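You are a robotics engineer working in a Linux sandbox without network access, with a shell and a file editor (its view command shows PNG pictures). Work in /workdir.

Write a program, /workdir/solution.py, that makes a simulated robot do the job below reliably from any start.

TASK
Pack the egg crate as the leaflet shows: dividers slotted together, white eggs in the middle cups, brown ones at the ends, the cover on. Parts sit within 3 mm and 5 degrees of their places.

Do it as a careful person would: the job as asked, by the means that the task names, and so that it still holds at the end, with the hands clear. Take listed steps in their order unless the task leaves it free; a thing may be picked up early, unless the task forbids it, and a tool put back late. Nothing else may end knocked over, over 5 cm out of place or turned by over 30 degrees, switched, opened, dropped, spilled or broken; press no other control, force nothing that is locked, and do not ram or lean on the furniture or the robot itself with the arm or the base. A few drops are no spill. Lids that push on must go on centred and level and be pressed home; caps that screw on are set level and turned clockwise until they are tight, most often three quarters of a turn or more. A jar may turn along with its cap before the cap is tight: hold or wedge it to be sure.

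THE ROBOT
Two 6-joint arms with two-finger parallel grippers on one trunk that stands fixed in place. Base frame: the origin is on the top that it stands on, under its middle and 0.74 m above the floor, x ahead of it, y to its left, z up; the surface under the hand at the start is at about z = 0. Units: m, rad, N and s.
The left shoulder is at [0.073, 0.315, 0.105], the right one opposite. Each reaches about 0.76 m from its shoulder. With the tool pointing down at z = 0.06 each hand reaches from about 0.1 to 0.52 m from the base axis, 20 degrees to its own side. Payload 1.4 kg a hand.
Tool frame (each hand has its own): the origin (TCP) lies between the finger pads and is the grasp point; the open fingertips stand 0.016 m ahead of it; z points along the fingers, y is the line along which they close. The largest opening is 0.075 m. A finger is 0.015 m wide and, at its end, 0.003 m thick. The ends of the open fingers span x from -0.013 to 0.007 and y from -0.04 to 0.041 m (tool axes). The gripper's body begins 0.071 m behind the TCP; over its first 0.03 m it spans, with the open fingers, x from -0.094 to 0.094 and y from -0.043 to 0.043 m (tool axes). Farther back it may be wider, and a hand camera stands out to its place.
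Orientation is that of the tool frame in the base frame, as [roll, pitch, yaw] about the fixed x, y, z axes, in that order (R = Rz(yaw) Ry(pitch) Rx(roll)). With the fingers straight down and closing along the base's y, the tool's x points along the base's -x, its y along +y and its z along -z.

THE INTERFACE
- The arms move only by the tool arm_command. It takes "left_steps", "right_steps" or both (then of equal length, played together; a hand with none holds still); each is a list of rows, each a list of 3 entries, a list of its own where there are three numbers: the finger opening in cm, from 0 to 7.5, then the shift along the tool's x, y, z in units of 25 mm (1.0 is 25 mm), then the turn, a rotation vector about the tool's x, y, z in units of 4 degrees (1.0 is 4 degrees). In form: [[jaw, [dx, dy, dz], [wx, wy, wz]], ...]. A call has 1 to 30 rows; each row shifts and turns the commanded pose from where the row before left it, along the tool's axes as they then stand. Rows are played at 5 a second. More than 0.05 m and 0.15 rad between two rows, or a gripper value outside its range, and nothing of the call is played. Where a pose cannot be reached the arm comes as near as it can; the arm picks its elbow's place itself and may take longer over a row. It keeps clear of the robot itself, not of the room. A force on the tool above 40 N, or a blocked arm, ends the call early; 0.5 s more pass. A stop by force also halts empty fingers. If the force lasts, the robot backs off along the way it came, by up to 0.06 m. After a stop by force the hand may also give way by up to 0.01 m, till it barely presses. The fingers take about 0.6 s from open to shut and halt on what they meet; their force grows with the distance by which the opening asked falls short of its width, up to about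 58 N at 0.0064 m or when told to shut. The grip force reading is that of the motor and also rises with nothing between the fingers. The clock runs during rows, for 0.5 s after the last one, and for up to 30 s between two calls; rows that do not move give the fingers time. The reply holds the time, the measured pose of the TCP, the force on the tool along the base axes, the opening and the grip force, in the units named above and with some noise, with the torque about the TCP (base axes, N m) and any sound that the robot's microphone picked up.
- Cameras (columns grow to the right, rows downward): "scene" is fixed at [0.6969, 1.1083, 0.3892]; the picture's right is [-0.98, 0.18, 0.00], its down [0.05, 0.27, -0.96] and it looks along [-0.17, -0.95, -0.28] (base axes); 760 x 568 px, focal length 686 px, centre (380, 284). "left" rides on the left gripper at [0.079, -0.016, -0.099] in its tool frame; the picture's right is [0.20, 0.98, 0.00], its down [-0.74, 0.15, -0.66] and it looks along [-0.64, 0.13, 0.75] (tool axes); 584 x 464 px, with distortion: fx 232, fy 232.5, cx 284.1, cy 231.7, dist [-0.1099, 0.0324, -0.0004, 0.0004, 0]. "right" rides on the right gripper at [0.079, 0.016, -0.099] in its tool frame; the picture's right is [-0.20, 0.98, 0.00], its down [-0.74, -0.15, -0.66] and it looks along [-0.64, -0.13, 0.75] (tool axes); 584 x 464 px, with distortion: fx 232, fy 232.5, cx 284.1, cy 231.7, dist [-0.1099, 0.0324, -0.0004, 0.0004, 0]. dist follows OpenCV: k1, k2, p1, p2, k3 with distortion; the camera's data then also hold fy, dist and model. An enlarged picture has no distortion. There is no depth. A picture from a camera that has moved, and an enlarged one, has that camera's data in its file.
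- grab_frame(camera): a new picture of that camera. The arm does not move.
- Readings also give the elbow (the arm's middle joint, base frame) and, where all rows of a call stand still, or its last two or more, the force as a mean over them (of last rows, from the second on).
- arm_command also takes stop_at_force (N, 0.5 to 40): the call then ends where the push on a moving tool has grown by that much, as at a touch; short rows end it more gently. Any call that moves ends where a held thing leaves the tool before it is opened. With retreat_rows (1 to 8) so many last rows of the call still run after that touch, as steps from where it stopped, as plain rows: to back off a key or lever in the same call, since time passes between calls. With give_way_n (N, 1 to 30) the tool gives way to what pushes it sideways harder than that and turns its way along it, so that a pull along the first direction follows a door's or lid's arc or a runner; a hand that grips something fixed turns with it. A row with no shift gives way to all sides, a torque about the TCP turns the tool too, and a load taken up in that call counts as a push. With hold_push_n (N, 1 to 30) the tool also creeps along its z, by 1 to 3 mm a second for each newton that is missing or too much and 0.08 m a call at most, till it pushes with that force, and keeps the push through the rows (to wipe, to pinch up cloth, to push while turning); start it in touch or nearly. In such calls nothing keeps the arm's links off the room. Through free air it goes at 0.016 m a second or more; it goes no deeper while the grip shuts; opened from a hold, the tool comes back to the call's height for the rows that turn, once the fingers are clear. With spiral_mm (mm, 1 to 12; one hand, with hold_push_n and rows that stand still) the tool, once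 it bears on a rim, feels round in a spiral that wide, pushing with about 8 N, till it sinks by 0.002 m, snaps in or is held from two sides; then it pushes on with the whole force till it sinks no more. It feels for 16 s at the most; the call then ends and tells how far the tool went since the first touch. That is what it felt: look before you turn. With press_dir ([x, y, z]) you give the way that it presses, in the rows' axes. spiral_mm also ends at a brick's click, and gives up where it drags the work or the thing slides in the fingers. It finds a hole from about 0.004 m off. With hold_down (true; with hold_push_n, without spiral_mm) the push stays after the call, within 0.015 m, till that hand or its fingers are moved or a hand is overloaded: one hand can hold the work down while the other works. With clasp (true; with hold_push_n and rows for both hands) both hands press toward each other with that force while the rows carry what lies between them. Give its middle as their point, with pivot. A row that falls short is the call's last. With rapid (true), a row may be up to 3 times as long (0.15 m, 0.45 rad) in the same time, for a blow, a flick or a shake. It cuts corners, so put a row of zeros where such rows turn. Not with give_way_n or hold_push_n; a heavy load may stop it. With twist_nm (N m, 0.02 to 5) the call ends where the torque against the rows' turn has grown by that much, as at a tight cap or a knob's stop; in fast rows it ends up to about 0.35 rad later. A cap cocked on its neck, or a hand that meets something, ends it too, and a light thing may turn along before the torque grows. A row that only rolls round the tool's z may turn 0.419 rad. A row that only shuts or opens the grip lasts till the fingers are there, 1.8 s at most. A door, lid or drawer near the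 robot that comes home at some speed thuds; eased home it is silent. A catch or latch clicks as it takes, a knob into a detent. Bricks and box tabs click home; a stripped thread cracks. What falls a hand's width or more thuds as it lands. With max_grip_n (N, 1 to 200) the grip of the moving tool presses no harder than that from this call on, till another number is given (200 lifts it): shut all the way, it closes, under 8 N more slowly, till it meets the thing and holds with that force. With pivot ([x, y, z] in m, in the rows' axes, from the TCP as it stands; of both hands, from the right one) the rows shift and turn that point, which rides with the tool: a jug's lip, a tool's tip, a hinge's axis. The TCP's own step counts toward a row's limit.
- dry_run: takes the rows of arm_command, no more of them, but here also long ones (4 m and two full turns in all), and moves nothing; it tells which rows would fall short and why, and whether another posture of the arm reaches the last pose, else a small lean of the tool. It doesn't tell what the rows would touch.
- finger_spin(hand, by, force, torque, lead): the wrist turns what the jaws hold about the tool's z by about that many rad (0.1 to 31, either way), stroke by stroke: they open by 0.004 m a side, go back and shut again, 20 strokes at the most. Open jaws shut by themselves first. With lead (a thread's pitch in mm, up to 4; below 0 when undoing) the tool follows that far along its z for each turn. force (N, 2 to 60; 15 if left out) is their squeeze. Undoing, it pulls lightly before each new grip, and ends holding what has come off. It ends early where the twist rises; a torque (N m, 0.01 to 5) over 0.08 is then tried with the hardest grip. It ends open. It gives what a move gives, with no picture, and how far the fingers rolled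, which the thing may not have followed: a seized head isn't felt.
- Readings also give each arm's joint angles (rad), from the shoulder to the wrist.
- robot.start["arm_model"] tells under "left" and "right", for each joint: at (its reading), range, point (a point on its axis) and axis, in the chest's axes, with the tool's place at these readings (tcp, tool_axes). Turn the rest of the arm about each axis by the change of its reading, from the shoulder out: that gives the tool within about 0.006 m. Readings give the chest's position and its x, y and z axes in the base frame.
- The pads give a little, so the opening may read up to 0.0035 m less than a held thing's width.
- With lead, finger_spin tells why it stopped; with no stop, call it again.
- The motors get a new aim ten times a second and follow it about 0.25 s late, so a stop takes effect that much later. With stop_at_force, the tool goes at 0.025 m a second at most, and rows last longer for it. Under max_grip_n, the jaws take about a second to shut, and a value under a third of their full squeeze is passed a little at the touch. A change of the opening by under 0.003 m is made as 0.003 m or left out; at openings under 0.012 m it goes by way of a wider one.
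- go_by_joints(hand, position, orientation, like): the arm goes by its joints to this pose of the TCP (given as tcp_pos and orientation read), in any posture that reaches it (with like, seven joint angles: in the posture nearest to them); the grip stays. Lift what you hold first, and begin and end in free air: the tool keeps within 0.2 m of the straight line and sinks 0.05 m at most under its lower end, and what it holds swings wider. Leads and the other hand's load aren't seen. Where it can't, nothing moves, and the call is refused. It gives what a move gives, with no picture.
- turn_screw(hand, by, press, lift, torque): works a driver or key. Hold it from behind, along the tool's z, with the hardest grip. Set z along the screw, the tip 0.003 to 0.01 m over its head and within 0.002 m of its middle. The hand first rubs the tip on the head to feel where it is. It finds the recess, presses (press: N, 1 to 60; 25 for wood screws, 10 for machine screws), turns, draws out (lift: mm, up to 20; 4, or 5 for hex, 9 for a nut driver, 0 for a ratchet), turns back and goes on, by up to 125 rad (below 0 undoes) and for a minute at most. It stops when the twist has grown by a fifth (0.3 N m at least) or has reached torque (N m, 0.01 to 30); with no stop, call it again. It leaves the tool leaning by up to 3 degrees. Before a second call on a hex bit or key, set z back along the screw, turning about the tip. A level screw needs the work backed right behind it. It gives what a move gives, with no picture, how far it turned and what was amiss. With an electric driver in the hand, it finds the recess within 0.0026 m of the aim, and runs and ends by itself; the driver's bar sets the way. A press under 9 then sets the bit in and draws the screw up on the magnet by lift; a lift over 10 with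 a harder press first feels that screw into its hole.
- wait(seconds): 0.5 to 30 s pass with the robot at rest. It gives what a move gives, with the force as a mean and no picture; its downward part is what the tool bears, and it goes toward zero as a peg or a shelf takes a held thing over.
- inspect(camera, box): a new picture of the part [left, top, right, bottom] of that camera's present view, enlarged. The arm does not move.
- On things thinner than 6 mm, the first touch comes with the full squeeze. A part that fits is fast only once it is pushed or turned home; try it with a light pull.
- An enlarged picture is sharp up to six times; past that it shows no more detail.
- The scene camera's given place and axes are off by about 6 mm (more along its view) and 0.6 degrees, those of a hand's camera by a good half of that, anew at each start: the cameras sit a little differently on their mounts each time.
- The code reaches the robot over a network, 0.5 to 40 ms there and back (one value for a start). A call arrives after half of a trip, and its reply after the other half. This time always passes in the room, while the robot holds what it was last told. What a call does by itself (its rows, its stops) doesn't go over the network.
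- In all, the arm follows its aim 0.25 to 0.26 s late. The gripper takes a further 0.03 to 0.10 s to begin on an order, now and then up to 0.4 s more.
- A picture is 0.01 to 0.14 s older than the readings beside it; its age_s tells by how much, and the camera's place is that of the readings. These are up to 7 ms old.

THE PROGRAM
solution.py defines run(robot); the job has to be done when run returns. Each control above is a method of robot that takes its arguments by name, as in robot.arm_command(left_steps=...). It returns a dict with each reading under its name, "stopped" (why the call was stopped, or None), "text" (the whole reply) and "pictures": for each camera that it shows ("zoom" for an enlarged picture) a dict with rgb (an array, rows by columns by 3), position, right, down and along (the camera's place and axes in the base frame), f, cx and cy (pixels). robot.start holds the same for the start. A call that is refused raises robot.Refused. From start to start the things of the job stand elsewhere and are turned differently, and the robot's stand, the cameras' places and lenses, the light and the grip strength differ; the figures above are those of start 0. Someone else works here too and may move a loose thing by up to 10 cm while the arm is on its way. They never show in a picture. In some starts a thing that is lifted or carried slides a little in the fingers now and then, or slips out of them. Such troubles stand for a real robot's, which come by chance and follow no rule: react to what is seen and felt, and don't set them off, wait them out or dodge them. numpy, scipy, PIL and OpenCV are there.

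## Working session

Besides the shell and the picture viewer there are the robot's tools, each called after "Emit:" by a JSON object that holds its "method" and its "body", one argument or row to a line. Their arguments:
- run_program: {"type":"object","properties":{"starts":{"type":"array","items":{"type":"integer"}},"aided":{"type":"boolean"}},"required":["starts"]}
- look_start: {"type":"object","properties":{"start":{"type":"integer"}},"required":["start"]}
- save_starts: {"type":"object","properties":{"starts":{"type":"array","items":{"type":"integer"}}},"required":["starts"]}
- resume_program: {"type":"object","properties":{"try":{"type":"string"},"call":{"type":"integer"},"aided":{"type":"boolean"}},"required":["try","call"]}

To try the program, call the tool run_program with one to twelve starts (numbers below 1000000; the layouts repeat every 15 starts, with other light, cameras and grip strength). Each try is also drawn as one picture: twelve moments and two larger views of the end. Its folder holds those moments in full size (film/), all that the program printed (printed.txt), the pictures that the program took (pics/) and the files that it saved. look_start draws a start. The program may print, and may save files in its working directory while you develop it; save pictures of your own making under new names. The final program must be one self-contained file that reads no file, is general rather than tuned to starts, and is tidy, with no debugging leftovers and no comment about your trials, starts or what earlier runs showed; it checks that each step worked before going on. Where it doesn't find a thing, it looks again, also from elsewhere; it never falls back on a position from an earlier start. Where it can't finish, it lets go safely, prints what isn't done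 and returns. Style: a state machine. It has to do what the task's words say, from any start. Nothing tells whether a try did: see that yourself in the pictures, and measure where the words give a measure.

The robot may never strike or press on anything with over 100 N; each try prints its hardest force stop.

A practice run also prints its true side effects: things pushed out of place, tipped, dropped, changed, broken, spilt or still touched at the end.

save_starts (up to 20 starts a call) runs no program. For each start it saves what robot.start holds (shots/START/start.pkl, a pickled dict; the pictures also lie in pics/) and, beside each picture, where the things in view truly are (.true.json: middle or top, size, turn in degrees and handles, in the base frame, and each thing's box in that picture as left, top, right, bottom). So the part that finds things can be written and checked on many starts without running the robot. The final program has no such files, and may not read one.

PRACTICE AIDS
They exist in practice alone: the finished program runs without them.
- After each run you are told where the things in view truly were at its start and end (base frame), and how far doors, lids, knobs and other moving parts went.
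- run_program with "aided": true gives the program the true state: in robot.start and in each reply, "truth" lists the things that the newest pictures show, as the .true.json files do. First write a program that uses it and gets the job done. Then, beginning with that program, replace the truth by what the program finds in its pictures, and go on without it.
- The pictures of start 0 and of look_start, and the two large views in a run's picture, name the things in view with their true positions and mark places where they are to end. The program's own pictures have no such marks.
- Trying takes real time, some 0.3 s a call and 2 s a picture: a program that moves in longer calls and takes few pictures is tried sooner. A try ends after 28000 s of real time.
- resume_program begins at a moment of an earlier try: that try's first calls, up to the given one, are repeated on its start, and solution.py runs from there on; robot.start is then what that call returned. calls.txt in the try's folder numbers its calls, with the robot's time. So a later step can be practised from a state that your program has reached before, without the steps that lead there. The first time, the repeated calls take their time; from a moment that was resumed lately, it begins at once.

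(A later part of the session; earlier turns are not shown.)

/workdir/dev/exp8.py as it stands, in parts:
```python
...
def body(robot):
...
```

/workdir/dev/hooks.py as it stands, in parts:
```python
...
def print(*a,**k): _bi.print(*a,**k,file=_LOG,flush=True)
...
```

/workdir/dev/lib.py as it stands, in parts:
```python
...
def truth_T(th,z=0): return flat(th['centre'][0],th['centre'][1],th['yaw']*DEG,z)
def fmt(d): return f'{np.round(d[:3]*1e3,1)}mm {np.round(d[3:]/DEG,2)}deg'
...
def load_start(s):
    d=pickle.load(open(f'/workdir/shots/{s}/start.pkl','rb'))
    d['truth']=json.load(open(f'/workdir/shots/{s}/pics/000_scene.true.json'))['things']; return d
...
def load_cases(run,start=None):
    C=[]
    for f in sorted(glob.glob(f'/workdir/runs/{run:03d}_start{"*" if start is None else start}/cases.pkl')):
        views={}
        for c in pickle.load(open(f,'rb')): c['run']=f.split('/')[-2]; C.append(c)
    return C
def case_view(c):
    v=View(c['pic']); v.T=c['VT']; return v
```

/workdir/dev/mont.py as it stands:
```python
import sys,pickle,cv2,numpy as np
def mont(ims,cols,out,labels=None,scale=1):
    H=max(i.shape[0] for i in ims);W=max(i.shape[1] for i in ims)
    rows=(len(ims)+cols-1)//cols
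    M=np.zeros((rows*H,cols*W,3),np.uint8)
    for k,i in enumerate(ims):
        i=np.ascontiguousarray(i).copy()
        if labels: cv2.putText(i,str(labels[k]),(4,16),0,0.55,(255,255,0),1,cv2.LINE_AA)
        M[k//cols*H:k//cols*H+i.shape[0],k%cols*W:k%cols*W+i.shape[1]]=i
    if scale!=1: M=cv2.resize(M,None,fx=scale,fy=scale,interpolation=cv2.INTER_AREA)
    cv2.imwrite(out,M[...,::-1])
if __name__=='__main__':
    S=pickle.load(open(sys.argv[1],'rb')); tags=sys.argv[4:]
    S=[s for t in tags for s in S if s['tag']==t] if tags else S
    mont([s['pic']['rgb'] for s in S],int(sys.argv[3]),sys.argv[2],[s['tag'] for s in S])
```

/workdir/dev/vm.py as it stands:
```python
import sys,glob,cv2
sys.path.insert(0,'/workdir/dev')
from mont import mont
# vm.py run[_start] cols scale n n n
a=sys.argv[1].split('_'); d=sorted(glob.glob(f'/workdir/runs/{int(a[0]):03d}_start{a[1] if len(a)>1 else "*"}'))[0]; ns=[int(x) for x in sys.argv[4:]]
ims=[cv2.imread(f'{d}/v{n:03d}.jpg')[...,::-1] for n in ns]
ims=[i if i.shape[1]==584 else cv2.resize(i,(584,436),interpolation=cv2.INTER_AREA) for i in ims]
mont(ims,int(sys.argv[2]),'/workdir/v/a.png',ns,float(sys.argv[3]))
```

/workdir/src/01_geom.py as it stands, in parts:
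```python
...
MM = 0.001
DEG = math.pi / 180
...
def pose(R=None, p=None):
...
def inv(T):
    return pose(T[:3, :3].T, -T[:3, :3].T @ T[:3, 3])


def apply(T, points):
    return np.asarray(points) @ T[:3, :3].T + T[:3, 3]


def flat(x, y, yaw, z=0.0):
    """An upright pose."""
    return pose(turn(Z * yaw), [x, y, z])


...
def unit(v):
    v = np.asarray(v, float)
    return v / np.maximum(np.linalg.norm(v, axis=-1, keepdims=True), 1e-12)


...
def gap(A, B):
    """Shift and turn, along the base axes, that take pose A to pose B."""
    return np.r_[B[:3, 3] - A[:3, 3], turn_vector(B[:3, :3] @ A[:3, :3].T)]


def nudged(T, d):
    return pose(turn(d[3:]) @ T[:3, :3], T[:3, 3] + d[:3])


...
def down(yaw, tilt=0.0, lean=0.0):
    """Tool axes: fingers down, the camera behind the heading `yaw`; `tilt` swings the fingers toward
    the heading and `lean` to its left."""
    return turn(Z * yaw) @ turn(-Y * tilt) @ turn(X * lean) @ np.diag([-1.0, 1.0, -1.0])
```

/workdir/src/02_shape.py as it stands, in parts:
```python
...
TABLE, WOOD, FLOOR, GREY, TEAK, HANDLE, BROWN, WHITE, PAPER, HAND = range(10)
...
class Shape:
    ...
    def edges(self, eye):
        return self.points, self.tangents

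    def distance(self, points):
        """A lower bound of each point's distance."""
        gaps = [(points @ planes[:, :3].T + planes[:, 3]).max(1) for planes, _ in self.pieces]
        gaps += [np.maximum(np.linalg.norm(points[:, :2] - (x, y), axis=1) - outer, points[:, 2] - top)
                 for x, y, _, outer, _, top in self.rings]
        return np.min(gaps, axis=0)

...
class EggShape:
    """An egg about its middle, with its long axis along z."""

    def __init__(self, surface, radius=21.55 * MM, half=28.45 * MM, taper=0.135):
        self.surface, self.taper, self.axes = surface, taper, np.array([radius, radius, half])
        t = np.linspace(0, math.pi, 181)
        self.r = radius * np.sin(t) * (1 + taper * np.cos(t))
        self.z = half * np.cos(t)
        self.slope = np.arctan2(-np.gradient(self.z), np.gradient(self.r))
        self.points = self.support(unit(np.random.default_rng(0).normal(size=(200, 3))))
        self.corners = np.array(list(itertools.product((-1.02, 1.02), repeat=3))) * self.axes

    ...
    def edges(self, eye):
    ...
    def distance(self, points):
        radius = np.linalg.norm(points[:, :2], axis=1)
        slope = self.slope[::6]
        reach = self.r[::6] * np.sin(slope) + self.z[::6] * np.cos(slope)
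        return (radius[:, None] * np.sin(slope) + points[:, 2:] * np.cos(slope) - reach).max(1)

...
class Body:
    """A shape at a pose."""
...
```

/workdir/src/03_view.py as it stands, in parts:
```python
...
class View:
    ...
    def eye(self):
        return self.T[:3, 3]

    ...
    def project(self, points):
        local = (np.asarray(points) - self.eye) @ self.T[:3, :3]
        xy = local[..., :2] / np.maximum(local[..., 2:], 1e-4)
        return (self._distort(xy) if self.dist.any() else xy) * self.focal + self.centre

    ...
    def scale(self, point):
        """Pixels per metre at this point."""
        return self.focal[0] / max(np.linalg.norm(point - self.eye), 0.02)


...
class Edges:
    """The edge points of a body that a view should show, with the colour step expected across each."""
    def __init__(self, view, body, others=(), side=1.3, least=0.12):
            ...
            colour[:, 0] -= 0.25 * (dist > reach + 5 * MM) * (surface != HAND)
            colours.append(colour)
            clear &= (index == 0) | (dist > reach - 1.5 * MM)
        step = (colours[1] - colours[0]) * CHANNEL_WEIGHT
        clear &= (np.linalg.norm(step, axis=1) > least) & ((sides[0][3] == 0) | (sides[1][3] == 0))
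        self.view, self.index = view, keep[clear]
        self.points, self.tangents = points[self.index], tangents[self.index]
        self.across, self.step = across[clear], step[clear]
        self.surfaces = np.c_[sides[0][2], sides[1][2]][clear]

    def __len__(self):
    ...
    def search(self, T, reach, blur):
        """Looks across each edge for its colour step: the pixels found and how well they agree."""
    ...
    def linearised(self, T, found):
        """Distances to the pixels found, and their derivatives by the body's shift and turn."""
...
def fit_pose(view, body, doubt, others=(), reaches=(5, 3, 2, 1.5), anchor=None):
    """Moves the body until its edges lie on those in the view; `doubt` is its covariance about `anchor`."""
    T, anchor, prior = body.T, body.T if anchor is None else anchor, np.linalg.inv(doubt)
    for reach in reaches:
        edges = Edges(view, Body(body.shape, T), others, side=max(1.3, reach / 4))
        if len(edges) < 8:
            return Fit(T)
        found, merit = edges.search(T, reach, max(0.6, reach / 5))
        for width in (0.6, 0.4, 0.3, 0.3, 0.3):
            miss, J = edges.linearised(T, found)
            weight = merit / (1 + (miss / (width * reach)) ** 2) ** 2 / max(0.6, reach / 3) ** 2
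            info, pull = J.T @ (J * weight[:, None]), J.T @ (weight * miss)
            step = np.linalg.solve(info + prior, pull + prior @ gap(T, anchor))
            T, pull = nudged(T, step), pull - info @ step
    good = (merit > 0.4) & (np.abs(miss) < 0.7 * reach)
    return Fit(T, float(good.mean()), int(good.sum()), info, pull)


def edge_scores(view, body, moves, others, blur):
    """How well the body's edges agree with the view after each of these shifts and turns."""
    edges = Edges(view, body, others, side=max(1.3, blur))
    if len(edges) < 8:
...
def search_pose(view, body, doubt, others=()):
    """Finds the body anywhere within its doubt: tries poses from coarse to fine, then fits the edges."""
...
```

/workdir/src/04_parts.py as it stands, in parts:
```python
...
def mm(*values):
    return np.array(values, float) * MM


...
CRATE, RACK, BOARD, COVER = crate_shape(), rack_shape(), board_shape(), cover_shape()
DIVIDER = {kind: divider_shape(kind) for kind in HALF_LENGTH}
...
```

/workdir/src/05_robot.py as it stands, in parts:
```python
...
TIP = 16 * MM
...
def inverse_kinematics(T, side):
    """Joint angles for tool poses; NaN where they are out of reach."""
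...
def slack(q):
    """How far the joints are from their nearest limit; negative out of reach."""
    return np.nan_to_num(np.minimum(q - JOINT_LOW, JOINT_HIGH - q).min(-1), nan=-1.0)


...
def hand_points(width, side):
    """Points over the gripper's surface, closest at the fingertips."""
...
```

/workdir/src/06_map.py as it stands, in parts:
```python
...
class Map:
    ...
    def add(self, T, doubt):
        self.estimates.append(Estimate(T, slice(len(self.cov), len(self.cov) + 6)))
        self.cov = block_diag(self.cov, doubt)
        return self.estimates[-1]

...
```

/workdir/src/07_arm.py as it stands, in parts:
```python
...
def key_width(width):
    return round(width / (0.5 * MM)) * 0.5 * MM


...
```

```bash
cd /workdir; grep -B8 -A3 "width" runs/015_start4/log.txt | tail -14 | cut -c1-130; python3 - <<'E'
s=open('src/03_view.py').read()
s=s.replace("""        self.surfaces = np.c_[sides[0][2], sides[1][2]][clear]
""","""        beyond = [(dist > reach + 3 * MM) | (index != 0) for dist, _, _, index in sides]
        self.outward = (beyond[1] * 1.0 - beyond[0])[clear]
""")
s=s.replace('''    """Moves the body until its edges lie on those in the view; `doubt` is its covariance about `anchor`."""
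''','''    """Moves the body until its edges lie on those in the view; `doubt` is its covariance about `anchor`.
    Blur and rounded corners make a thing look a little larger or smaller, so that swell is fitted too."""
    swell_doubt = 0.3 + 0.2 * MM * view.scale(body.at)
''')
s=s.replace("""        for width in (0.6, 0.4, 0.3, 0.3, 0.3):
            miss, J = edges.linearised(T, found)
            weight = merit / (1 + (miss / (width * reach)) ** 2) ** 2 / max(0.6, reach / 3) ** 2
            info, pull = J.T @ (J * weight[:, None]), J.T @ (weight * miss)
            step = np.linalg.solve(info + prior, pull + prior @ gap(T, anchor))
            T, pull = nudged(T, step), pull - info @ step
    good = (merit > 0.4) & (np.abs(miss) < 0.7 * reach)
""","""        for width in (0.6, 0.4, 0.3, 0.3, 0.3):
            miss, J = edges.linearised(T, found)
            rest = miss - swell * edges.outward
            weight = merit / (1 + (rest / (width * reach)) ** 2) ** 2 / max(0.6, reach / 3) ** 2
            out = weight * edges.outward
            firm = out @ edges.outward + 9 / swell_doubt ** 2
            info = J.T @ (J * weight[:, None]) - np.outer(out @ J, out @ J) / firm
            pull = J.T @ (weight * miss) - (out @ J) * (out @ miss) / firm
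            step = np.linalg.solve(info + 9 * prior, pull + 9 * prior @ gap(T, anchor))
            T, pull, swell = nudged(T, step), pull - info @ step, out @ (miss - J @ step) / firm
    good = (merit > 0.4) & (np.abs(rest) < 0.7 * reach)
    SW.append(swell / view.scale(body.at))
""").replace("    swell_doubt = 0.3","    swell, swell_doubt = 0.0, 0.3").replace("DRAWS = ","SW = []\nDRAWS = ")
open('src/03_view.py','w').write(s)
E
cd dev; cat > t5.py <<'E'
from lib import *
C=load_cases(15)+load_cases(11)
import collections
st=collections.defaultdict(list)
for c in C:
    if c['name'] in('left',) : continue
    v=case_view(c); b=c['body']; sh=DIVIDER.get(c['name'],b.shape)
    f=search_pose(v,Body(sh,b.T),c['doubt'],c['others']); zoom=not v.dist.any() and c['cam']!='scene'
    ray=unit(b.at-v.eye)
    st[(c['name'],c['cam'],c['held'],zoom)].append((SW[-1]*1e3,f.support,c['s'],gap(b.T,f.T)[:3]@ray*1e3,gap(b.T,c['fit'])[:3]@ray*1e3))
    if c['n']==5: print(c['run'],fmt(gap(b.T,f.T)),fmt(gap(b.T,c['fit'])))
for k,x in sorted(st.items()): print(k,len(x),np.mean(x,0),np.std(x,0)[[0,3,4]])
E
python3 t5.py
```

```text
--
   wig (-1.3 0.7 13.6 | 0.22 0.27 0.16) 9.5 lag 1.0 [-0.52 -1.22 -2.36] [('l', 0.04, 1)] True
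   wig (-0.2 -1.5 2.4 | -0.87 0.18 0.00) -0.8 lag 1.0 [-0.59 -0.44 -1.59] [('l', 0.028, 1)] False
grip 130 0.4690658503988659 [1.1  1.03]
   see v13 left rack: s0.75 n150 (0.5 7.5 3.1 | 1.86 -0.04 -0.33)
   see v13 left left: s0.90 n162 (-0.3 -0.5 0.6 | 0.00 0.06 -0.21)
   see v13 left short: s0.41 n89 (0.5 0.5 -0.1 | -1.72 -1.44 0.57)
   see v14 left rack: s0.69 n135 (-0.1 1.6 0.1 | 0.60 -0.07 0.09)
   see v14 left short: s0.39 n74 (0.6 0.8 0.0 | -1.82 -1.77 0.64)
width 0.0
width 0.0
   see v15 left short: s0.37 n40 (0.8 -1.9 -1.4 | 0.20 -0.85 0.73)
   see v16 left crate: s0.92 n530 (0.8 -1.2 -2.6 | 1.98 -1.87 0.25)
   see v17 left crate: s0.92 n515 (0.3 -0.3 0.6 | 0.01 -0.07 0.20)
015_start1 [ 0.7  0.8 -0.4]mm [-0.14 -0.16 -0.09]deg [ 1.1  1.5 -0.9]mm [ 0.21 -0.56 -0.15]deg
015_start2 [-0.1  0.2  0.7]mm [ 0.08 -0.22 -0.25]deg [-0.1  0.2  1.2]mm [ 0.46 -0.13 -0.24]deg
015_start4 [0.2 0.3 0.1]mm [-0.04  0.09  0.05]deg [ 0.7  1.1 -0.7]mm [ 0.41 -0.63 -0.01]deg
011_start0 [ 0.3  0.3 -0.2]mm [-0.18 -0.05 -0.26]deg [ 0.8  1.2 -1. ]mm [-0.26 -0.3  -0.26]deg
011_start1 [ 0.1  0.3 -0.5]mm [ 0.03 -0.01 -0.07]deg [ 0.4  0.9 -0.8]mm [0.14 0.23 0.03]deg
('board', 'left', False, False) 24 [ 0.088  0.803  0.794 -1.327 -1.501] [0.109 1.75  1.82 ]
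('board', 'scene', False, False) 5 [ 0.286  0.727  0.743  0.328 -3.359] [0.058 0.646 0.423]
('brown', 'left', False, False) 24 [-0.12   0.695  0.778  0.225  0.54 ] [0.123 0.193 0.811]
('brown', 'left', True, False) 8 [-0.061  0.663  0.656  0.044  0.48 ] [0.033 0.036 0.202]
('brown', 'left', True, True) 8 [-0.072  0.659  0.781  0.794  1.998] [0.012 0.12  0.39 ]
('brown', 'scene', False, False) 8 [-0.085  0.634  0.83   0.298  0.933] [0.052 0.186 0.402]
('brown', 'scene', True, False) 8 [-0.042  0.779  0.804 -0.155  0.034] [0.043 0.27  0.841]
('cover', 'scene', False, False) 5 [ 0.289  0.731  0.712 -1.783 -6.128] [0.208 1.331 3.742]
('crate', 'left', False, False) 101 [ 0.076  0.92   0.919 -0.017 -0.111] [0.114 1.101 1.108]
('crate', 'scene', False, False) 5 [ 0.294  0.802  0.81   0.291 -1.339] [0.025 2.856 4.165]
('long', 'left', False, False) 12 [-0.15   0.629  0.622  0.06   0.702] [0.088 0.295 0.762]
('long', 'left', True, False) 22 [-0.025  0.483  0.517  0.017  0.064] [0.06  0.085 0.455]
('long', 'left', True, True) 5 [-0.134  0.725  0.757  0.401  1.176] [0.06  0.447 0.936]
('rack', 'left', False, False) 24 [0.029 0.765 0.806 0.573 0.759] [0.072 0.737 0.982]
('rack', 'scene', False, False) 5 [-0.031  0.866  0.857  1.479  2.074] [0.06  1.143 1.813]
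('short', 'left', False, False) 18 [-0.137  0.57   0.569  0.161  0.697] [0.092 0.177 0.699]
('short', 'left', True, False) 25 [0.003 0.453 0.488 0.001 0.123] [0.037 0.042 0.289]
('short', 'left', True, True) 7 [-0.071  0.739  0.765  0.133  0.379] [0.046 0.374 0.646]
('white', 'left', False, False) 12 [-0.107  0.974  0.977  0.177  0.843] [0.039 0.101 0.366]
('white', 'left', True, False) 4 [0.034 0.801 0.773 0.015 0.103] [0.025 0.006 0.099]
('white', 'left', True, True) 4 [-0.063  0.778  0.814  0.61   1.737] [0.009 0.088 0.401]
('white', 'scene', False, False) 4 [-0.053  0.591  0.905  0.258  1.826] [0.068 0.325 0.864]
('white', 'scene', True, False) 4 [-0.053  0.821  0.875 -0.072  0.889] [0.053 0.454 1.413]
```

```bash
cd /workdir; sed -i 's/info + 9 \* prior, pull + 9 \* prior @/info + prior, pull + prior @/; s/+ 9 \/ swell_doubt/+ 3 \/ swell_doubt/' src/03_view.py; cd dev; python3 t5.py | cut -c1-110; python3 vm.py 15_4 3 0.85 13 14 15
```

```text
015_start1 [0.9 0.3 1.5]mm [ 0.61 -0.91 -0.34]deg [ 1.1  1.5 -0.9]mm [ 0.21 -0.56 -0.15]deg
015_start2 [-0.  -0.   1.3]mm [ 0.16 -0.32 -0.29]deg [-0.1  0.2  1.2]mm [ 0.46 -0.13 -0.24]deg
015_start4 [ 0.8  1.1 -0.7]mm [ 0.41 -0.61 -0.02]deg [ 0.7  1.1 -0.7]mm [ 0.41 -0.63 -0.01]deg
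011_start0 [0.8 0.3 0.7]mm [ 0.19 -0.83 -0.52]deg [ 0.8  1.2 -1. ]mm [-0.26 -0.3  -0.26]deg
011_start1 [ 0.8  0.9 -0.4]mm [ 0.5  -0.82 -0.27]deg [ 0.4  0.9 -0.8]mm [0.14 0.23 0.03]deg
('board', 'left', False, False) 24 [ 0.106  0.806  0.794 -1.518 -1.501] [0.161 1.745 1.82 ]
('board', 'scene', False, False) 5 [ 0.423  0.717  0.743 -0.402 -3.359] [0.096 1.155 0.423]
('brown', 'left', False, False) 24 [-0.098  0.788  0.778  0.513  0.54 ] [0.13  0.483 0.811]
('brown', 'left', True, False) 8 [-0.132  0.688  0.656  0.284  0.48 ] [0.061 0.111 0.202]
('brown', 'left', True, True) 8 [-0.071  0.773  0.781  2.016  1.998] [0.012 0.407 0.39 ]
('brown', 'scene', False, False) 8 [-0.091  0.828  0.83   0.816  0.933] [0.032 0.236 0.402]
('brown', 'scene', True, False) 8 [-0.037  0.811  0.804 -0.127  0.034] [0.038 0.484 0.841]
('cover', 'scene', False, False) 5 [ 0.308  0.734  0.712 -2.605 -6.128] [0.244 1.356 3.742]
('crate', 'left', False, False) 101 [ 0.083  0.921  0.919 -0.033 -0.111] [0.132 1.135 1.108]
('crate', 'scene', False, False) 5 [ 0.34   0.803  0.81   1.984 -1.339] [0.046 4.317 4.165]
('long', 'left', False, False) 12 [-0.172  0.644  0.622  0.647  0.702] [0.13  0.959 0.762]
('long', 'left', True, False) 22 [0.006 0.52  0.517 0.026 0.064] [0.104 0.427 0.455]
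('long', 'left', True, True) 5 [-0.174  0.761  0.757  0.468  1.176] [0.107 0.851 0.936]
('rack', 'left', False, False) 24 [0.088 0.806 0.806 0.751 0.759] [0.084 0.916 0.982]
('rack', 'scene', False, False) 5 [-0.053  0.867  0.857  1.531  2.074] [0.094 1.402 1.813]
('short', 'left', False, False) 18 [-0.148  0.596  0.569  0.498  0.697] [0.122 0.624 0.699]
('short', 'left', True, False) 25 [-0.012  0.485  0.488  0.078  0.123] [0.053 0.271 0.289]
('short', 'left', True, True) 7 [-0.125  0.8    0.765  0.244  0.379] [0.055 0.563 0.646]
('white', 'left', False, False) 12 [-0.083  0.977  0.977  0.397  0.843] [0.036 0.177 0.366]
('white', 'left', True, False) 4 [0.02  0.773 0.773 0.166 0.103] [0.027 0.051 0.099]
('white', 'left', True, True) 4 [-0.052  0.81   0.814  1.421  1.737] [0.013 0.341 0.401]
('white', 'scene', False, False) 4 [-0.102  0.923  0.905  1.556  1.826] [0.014 0.642 0.864]
('white', 'scene', True, False) 4 [-0.076  0.881  0.875  0.311  0.889] [0.05  0.977 1.413]
```

View /workdir/v/a.png

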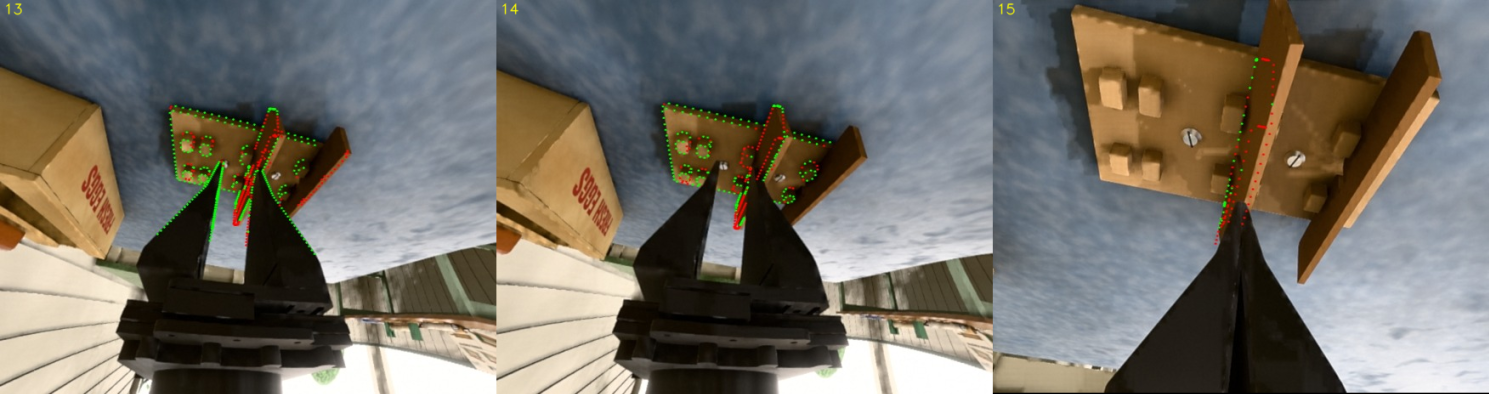

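```bash
cd /workdir/dev; cat > t6.py <<'E'
from lib import *
for r,s in((15,4),(12,1)):
  seen=set()
  for c in load_cases(r,s):
    if c['n'] in seen: continue
    seen.add(c['n']); t=c['truth']; t=t['things'] if isinstance(t,dict) else t
    if t and c['n']<19: print(r,c['n'],np.round(c['VT'][:3,3],3),[(x['centre'],x['tilt']) for x in t if 'short' in x['name']])
E
python3 t6.py | grep -v '\[\]'; grep -n "" ../runs/015_start4/calls.txt | sed -n '128,142p' | cut -c1-330
```

```text
15 3 [0.502 0.336 0.122] [([0.52, 0.499, 0.019], 0), ([0.552, 0.467, 0.019], 0)]
15 4 [0.505 0.336 0.086] [([0.52, 0.499, 0.019], 0), ([0.552, 0.467, 0.019], 0)]
15 5 [0.505 0.337 0.123] [([0.52, 0.499, 0.019], 0), ([0.552, 0.467, 0.019], 0)]
15 6 [0.359 0.124 0.132] [([0.52, 0.499, 0.019], 0), ([0.552, 0.467, 0.019], 0)]
15 7 [0.358 0.123 0.116] [([0.52, 0.499, 0.019], 0), ([0.552, 0.467, 0.019], 0)]
15 8 [0.358 0.124 0.118] [([0.52, 0.499, 0.019], 0), ([0.552, 0.467, 0.019], 0)]
15 9 [0.36  0.124 0.118] [([0.52, 0.499, 0.019], 0), ([0.552, 0.467, 0.019], 0)]
15 10 [0.359 0.124 0.119] [([0.52, 0.499, 0.019], 0), ([0.552, 0.467, 0.019], 0)]
15 11 [0.359 0.124 0.117] [([0.52, 0.499, 0.019], 0), ([0.552, 0.467, 0.019], 0)]
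15 12 [0.358 0.123 0.117] [([0.52, 0.499, 0.019], 0), ([0.552, 0.467, 0.019], 0)]
15 13 [0.479 0.367 0.115] [([0.52, 0.499, 0.019], 0), ([0.55, 0.468, 0.019], 14)]
15 14 [0.484 0.369 0.101] [([0.52, 0.499, 0.019], 0), ([0.55, 0.469, 0.019], 15)]
15 15 [0.478 0.374 0.135] [([0.52, 0.499, 0.019], 0), ([0.55, 0.468, 0.019], 15)]
15 16 [0.289 0.306 0.136] [([0.52, 0.499, 0.019], 0), ([0.55, 0.468, 0.019], 15)]
15 17 [0.287 0.304 0.133] [([0.52, 0.499, 0.019], 0), ([0.55, 0.468, 0.019], 15)]
15 18 [0.288 0.304 0.133] [([0.52, 0.499, 0.019], 0), ([0.55, 0.468, 0.019], 15)]
12 3 [0.505 0.335 0.109] [([0.52, 0.499, 0.019], 0), ([0.552, 0.467, 0.019], 0)]
12 4 [0.505 0.334 0.072] [([0.52, 0.499, 0.019], 0), ([0.552, 0.467, 0.019], 0)]
12 5 [0.503 0.332 0.111] [([0.52, 0.499, 0.019], 0), ([0.552, 0.467, 0.019], 0)]
12 6 [0.341 0.041 0.115] [([0.52, 0.499, 0.019], 0), ([0.552, 0.467, 0.019], 0)]
12 7 [0.34  0.041 0.099] [([0.52, 0.499, 0.019], 0), ([0.552, 0.467, 0.019], 0)]
12 8 [0.341 0.04  0.101] [([0.52, 0.499, 0.019], 0), ([0.552, 0.467, 0.019], 0)]
12 9 [0.341 0.042 0.101] [([0.52, 0.499, 0.019], 0), ([0.552, 0.467, 0.019], 0)]
12 10 [0.342 0.042 0.1  ] [([0.52, 0.499, 0.019], 0), ([0.552, 0.467, 0.019], 0)]
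12 11 [0.34  0.041 0.1  ] [([0.52, 0.499, 0.019], 0), ([0.552, 0.467, 0.019], 0)]
12 12 [0.341 0.04  0.099] [([0.52, 0.499, 0.019], 0), ([0.552, 0.467, 0.019], 0)]
12 13 [0.338 0.042 0.099] [([0.52, 0.499, 0.019], 0), ([0.552, 0.467, 0.019], 0)]
12 14 [0.341 0.041 0.101] [([0.52, 0.499, 0.019], 0), ([0.552, 0.467, 0.019], 0)]
12 15 [0.34  0.041 0.102] [([0.52, 0.499, 0.019], 0), ([0.552, 0.467, 0.019], 0)]
12 16 [0.467 0.348 0.11 ] [([0.52, 0.499, 0.019], 0), ([0.55, 0.469, 0.019], 15)]
12 17 [0.472 0.353 0.096] [([0.52, 0.499, 0.019], 0), ([0.55, 0.469, 0.019], 15)]
12 18 [0.468 0.364 0.13 ] [([0.52, 0.499, 0.019], 0), ([0.55, 0.469, 0.019], 15)]
128:128 179.1 s arm_command
129:129 180.2 s arm_command
130:130 182.1 s arm_command
131:131 184.0 s arm_command
132:132 185.9 s arm_command
133:133 187.8 s arm_command
134:134 188.8 s arm_command
135:135 190.5 s arm_command
136:136 193.3 s arm_command
137:137 193.3 s grab_frame
138:138 195.6 s arm_command
139:139 195.6 s grab_frame
140:140 196.9 s arm_command
141:141 198.4 s arm_command
142:142 198.4 s inspect
```

```bash
cd /workdir
cd dev; cat > t6.py <<'E'
from lib import *
from scipy.optimize import least_squares
C=[c for c in load_cases(11) if c['name'] in('white','brown') and c['s']>0.75]
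items=[]
for c in C:
    v=case_view(c); sh=c['body'].shape; e=Edges(v,Body(sh,c['fit']),c['others']); px,m=e.search(c['fit'],2,0.7)
    ok=m>0.5
    if ok.sum()>30: items.append((c,v,px[ok]))
print(len(items))
def resid(sh,T,v,px):
    P,_=sh.edges(apply(inv(T),v.eye)); q=v.project(apply(T,P)); a=np.linspace(0,1,64,endpoint=False)
    cen=q.mean(0); ang=np.arctan2(*(q-cen).T[::-1]); r=np.linalg.norm(q-cen,axis=1)
    from scipy.interpolate import CubicSpline
    o=np.argsort(ang); cs=CubicSpline(np.r_[ang[o],ang[o][0]+2*np.pi],np.r_[r[o],r[o][0]],bc_type='periodic')
    return (np.linalg.norm(px-cen,axis=1)-cs(np.arctan2(*(px-cen).T[::-1])))/v.scale(T[:3,3])*1e3
for par in [(21.55,28.45,.135),(21.25,28.45,.135),(21.25,28.1,.135),(21.25,28.1,.12),(21.25,28.1,.15),(21.25,28.4,.12),(21.25,27.8,.135),(21.25,28.7,.135)]:
    sh=EggShape(WHITE,par[0]*MM,par[1]*MM,par[2]); out={}
    for c,v,px in items:
        T0=c['body'].T; sig=np.r_[[1.5*MM]*3,[3*DEG]*3]
        r=least_squares(lambda x:np.r_[resid(sh,nudged(T0,x*sig),v,px)/0.3,x],np.zeros(6),loss='soft_l1')
        T=nudged(T0,r.x*sig); ray=unit(T0[:3,3]-v.eye)
        out.setdefault((c['cam'][0],c['held'],bool(v.dist.any())),[]).append((np.sqrt(np.mean(r.fun[:-6]**2))*.3,(T[:3,3]-T0[:3,3])@ray*1e3,T[:3,2]@unit(ray*[1,1,0])/DEG))
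    print(par,' '.join(f'{k[0]}{int(k[1])}{int(k[2])}:{np.mean(x,0).round(2)}' for k,x in sorted(out.items())))
E
python3 t6.py
```

```text
53
(21.55, 28.45, 0.135) l01:[0.25 1.2  0.84] l10:[0.12 2.54 3.41] l11:[0.29 0.9  1.72] s00:[ 0.16  1.44 -1.13] s10:[0.13 0.49 1.02]
(21.25, 28.45, 0.135) l01:[ 0.24 -0.59 -0.55] l10:[0.11 1.09 1.8 ] l11:[ 0.28 -0.48  0.58] s00:[ 0.14 -0.88  0.74] s10:[ 0.1  -0.21  0.94]
(21.25, 28.1, 0.135) l01:[ 0.24 -0.81  0.9 ] l10:[0.12 0.75 3.43] l11:[ 0.28 -0.77  2.07] s00:[ 0.14 -1.28  2.14] s10:[ 0.11 -0.79  5.7 ]
(21.25, 28.1, 0.12) l01:[ 0.25 -1.16 -0.06] l10:[0.11 0.72 3.15] l11:[ 0.28 -0.94  1.58] s00:[ 0.16 -1.48  1.44] s10:[ 0.12 -0.54  5.88]
(21.25, 28.1, 0.15) l01:[ 0.25 -0.46  1.87] l10:[0.14 0.74 3.62] l11:[ 0.29 -0.64  2.48] s00:[ 0.14 -1.03  2.73] s10:[ 0.13 -1.06  5.44]
(21.25, 28.4, 0.12) l01:[ 0.25 -0.99 -1.29] l10:[0.1  0.98 1.7 ] l11:[ 0.28 -0.69  0.32] s00:[ 0.17 -1.1   0.3 ] s10:[ 0.12 -0.07  1.63]
(21.25, 27.8, 0.135) l01:[ 0.25 -0.99  2.26] l10:[0.13 0.45 4.97] l11:[ 0.29 -1.03  3.44] s00:[ 0.16 -1.59  3.47] s10:[ 0.15 -1.82  9.99]
(21.25, 28.7, 0.135) l01:[ 0.25 -0.45 -1.52] l10:[0.11 1.34 0.75] l11:[ 0.28 -0.27 -0.37] s00:[ 0.15 -0.63 -0.3 ] s10:[ 0.1   0.03 -1.93]
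```

```bash
cd /workdir; sed -i 's/radius=21.55 \* MM, half=28.45 \* MM/radius=21.3 * MM, half=28.6 * MM/' src/02_shape.py; sed -i '/SW = \[\]/d; /SW.append/d' src/03_view.py
cd dev; cat > t6.py <<'E'
from lib import *
for s in range(15):
    d=load_start(s); T=d['truth']; names=[t['name'] for t in T]
    eggs=[t for t in T if 'hen' in t['name']]
    cov=[t for t in T if 'cover' in t['name']][0]; r=np.array(cov['centre'][:2])-[.06,.3]
    rel=(cov['yaw']-math.atan2(r[1],r[0])/DEG+90)%180-90
    print(s,len(eggs),sum('white' in t['name'] for t in eggs),f'cover r {np.linalg.norm(r):.3f} rel {rel:.0f}',np.round(d['pictures']['scene']['position'],2),[(t['name'][0],t['centre'],t['tilt'],t['yaw']) for t in eggs if abs(t['centre'][2]-.038)>.002], set(names)-{'egg crate','long divider','short divider','brown hen egg','white hen egg','crate cover','leaflet'})
print(eggs[0])
E
python3 t6.py
```

```text
0 6 2 cover r 0.713 rel -85 [0.7  1.11 0.39] [] set()
1 6 2 cover r 0.698 rel -87 [0.68 1.47 0.69] [] set()
2 6 2 cover r 0.718 rel 2 [0.91 1.38 0.72] [] set()
3 6 2 cover r 0.744 rel 11 [0.88 1.42 0.75] [('b', [0.03, -0.159, 0.021], 84, -45.0)] set()
4 6 2 cover r 0.689 rel 28 [0.86 1.14 0.37] [] set()
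5 6 2 cover r 0.686 rel 40 [0.56 1.1  0.48] [('b', [0.116, -0.074, 0.028], 0, -152.0), ('b', [0.194, 0.213, 0.028], 0, 50.0)] set()
6 6 2 cover r 0.676 rel -63 [0.67 1.47 0.64] [('b', [0.264, 0.327, 0.028], 0, 132.0)] set()
7 6 2 cover r 0.715 rel -61 [-0.4  -0.4   0.48] [] set()
8 6 2 cover r 0.414 rel -59 [0.04 0.59 1.01] [('b', [0.499, -0.245, 0.022], 101, 99.0), ('b', [0.251, -0.388, 0.021], 84, -92.0)] set()
9 6 2 cover r 0.682 rel 56 [-0.94 -0.18  0.43] [('b', [0.332, 0.161, 0.023], 113, -90.0)] set()
10 6 2 cover r 0.762 rel -79 [0.92 1.35 0.75] [('b', [0.195, -0.168, 0.021], 84, -12.0)] set()
11 6 2 cover r 0.583 rel -22 [0.72 1.11 0.58] [] set()
12 6 2 cover r 0.662 rel 82 [0.78 1.1  0.46] [('b', [0.116, -0.125, 0.028], 0, -101.0)] set()
13 6 2 cover r 0.677 rel 66 [0.82 0.96 0.49] [('b', [0.253, -0.202, 0.028], 0, -48.0)] set()
14 6 2 cover r 0.697 rel -8 [0.77 1.08 0.42] [('b', [-0.001, -0.133, 0.021], 76, -131.0), ('b', [0.243, 0.188, 0.021], 84, 21.0)] set()
{'name': 'brown hen egg', 'centre': [0.211, 0.015, 0.038], 'size': [0.043, 0.043, 0.057], 'yaw': -135.0, 'tilt': 0, 'foot_top_z': [0.01, 0.066], 'box': [464, 261, 485, 285]}
```

```bash
cd /workdir/dev; cat > t6.py <<'E'
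from lib import *
def pinch(tip,heading,tilt):
    R=down(heading,tilt); return pose(R,tip+Z*(5.3*MM*math.sin(tilt) if tilt>0 else -7*MM*math.sin(tilt))-R[:,2]*TIP)
def cover_grips():
    out=[]
    for tilt in np.arange(-20,71,5)*DEG:
        for flip in (0,math.pi):
            F=flat(0,0,flip)
            for x in mm(0,-12,-24,12): out.append(('handle',x,tilt,F@pinch(np.array([x+6*MM*math.sin(tilt),0,74*MM]),0,tilt),36*MM))
            for x in mm(-55,-70,-82,55,70): out.append(('mid',x,tilt,F@pinch(np.array([x+8*MM*math.sin(tilt),0,60*MM]),0,tilt),46*MM))
            for s in(-1,1):
                for x in mm(0,-25,-50,-70,-82): out.append(('side',x,tilt,F@pinch(np.array([x+8*MM*math.sin(tilt),s*63.5*MM,58*MM]),0,tilt),42*MM))
                for y in mm(-36,-30,-24,30,38): out.append(('end',y,tilt,F@pinch(np.array([s*101.5*MM,y,54*MM]),math.pi/2,tilt),26*MM))
    return out
G=cover_grips(); cov=Body(COVER,np.eye(4))
ok=[]
for g in G:
    P=apply(g[3],hand_points(key_width(g[4]),1)); c=min(cov.distance(P,.02).min(),P[:,2].min())
    if c>3*MM: ok.append(g)
print(len(G),len(ok),{k:max(round(g[2]/DEG) for g in ok if g[0]==k) for k in('handle','mid','side','end')})
A=np.array([g[3] for g in ok])
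def best(T):
    q=inverse_kinematics(T@A,1); q2=inverse_kinematics(pose(p=Z*.06)@T@A,1); s=np.minimum(slack(q),slack(q2))
    r=''
    for k in('handle','mid','side','end'):
        c=[(abs(g[2])+abs(g[1])*4,g,x) for g,x in zip(ok,s) if g[0]==k and x>0.2]
        if c: _,g,x=min(c,key=lambda a:a[0]); r+=f' {k}(x{g[1]*1e3:.0f} t{g[2]/DEG:.0f})'
    return r
for s in range(15):
    cv=[t for t in load_start(s)['truth'] if 'cover' in t['name']][0]; print(s,best(truth_T(cv)))
for r in(.72,.76,.8):
    for y in range(0,91,15): print(r,y,best(flat(.06+r,.3,y*DEG)))
E
python3 t6.py
```

```text
1102 786 {'handle': 70, 'mid': 65, 'side': 65, 'end': 55}
0 
1 
2  handle(x0 t70) mid(x-55 t55) side(x-82 t50)
3  mid(x-70 t60) side(x-50 t60)
4  handle(x0 t70) mid(x-70 t55) side(x0 t60)
5  mid(x-55 t65) side(x0 t60) end(x-24 t55)
6  end(x-24 t45)
7  end(x-24 t55)
8  handle(x12 t-20) mid(x55 t-15) side(x0 t10) end(x-36 t5)
9  side(x-70 t65) end(x-24 t50)
10 
11  handle(x-12 t40) mid(x-55 t30) side(x0 t35) end(x-24 t40)
12  end(x-24 t50)
13  end(x-24 t50)
14  handle(x0 t65) mid(x-70 t50) side(x-50 t50)
0.72 0  handle(x0 t70) mid(x-82 t50) side(x-82 t50)
0.72 15  handle(x-12 t70) mid(x-70 t55) side(x-25 t60)
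0.72 30  mid(x-55 t65) side(x-82 t50)
0.72 45  side(x-50 t65)
0.72 60  end(x-24 t55)
0.72 75 
0.72 90 
0.76 0  mid(x-55 t65) side(x-82 t60)
0.76 15  mid(x-70 t65) side(x-70 t60)
0.76 30  side(x-82 t60)
0.76 45 
0.76 60 
0.76 75 
0.76 90 
0.8 0 
0.8 15 
0.8 30 
0.8 45 
0.8 60 
0.8 75 
0.8 90 
```

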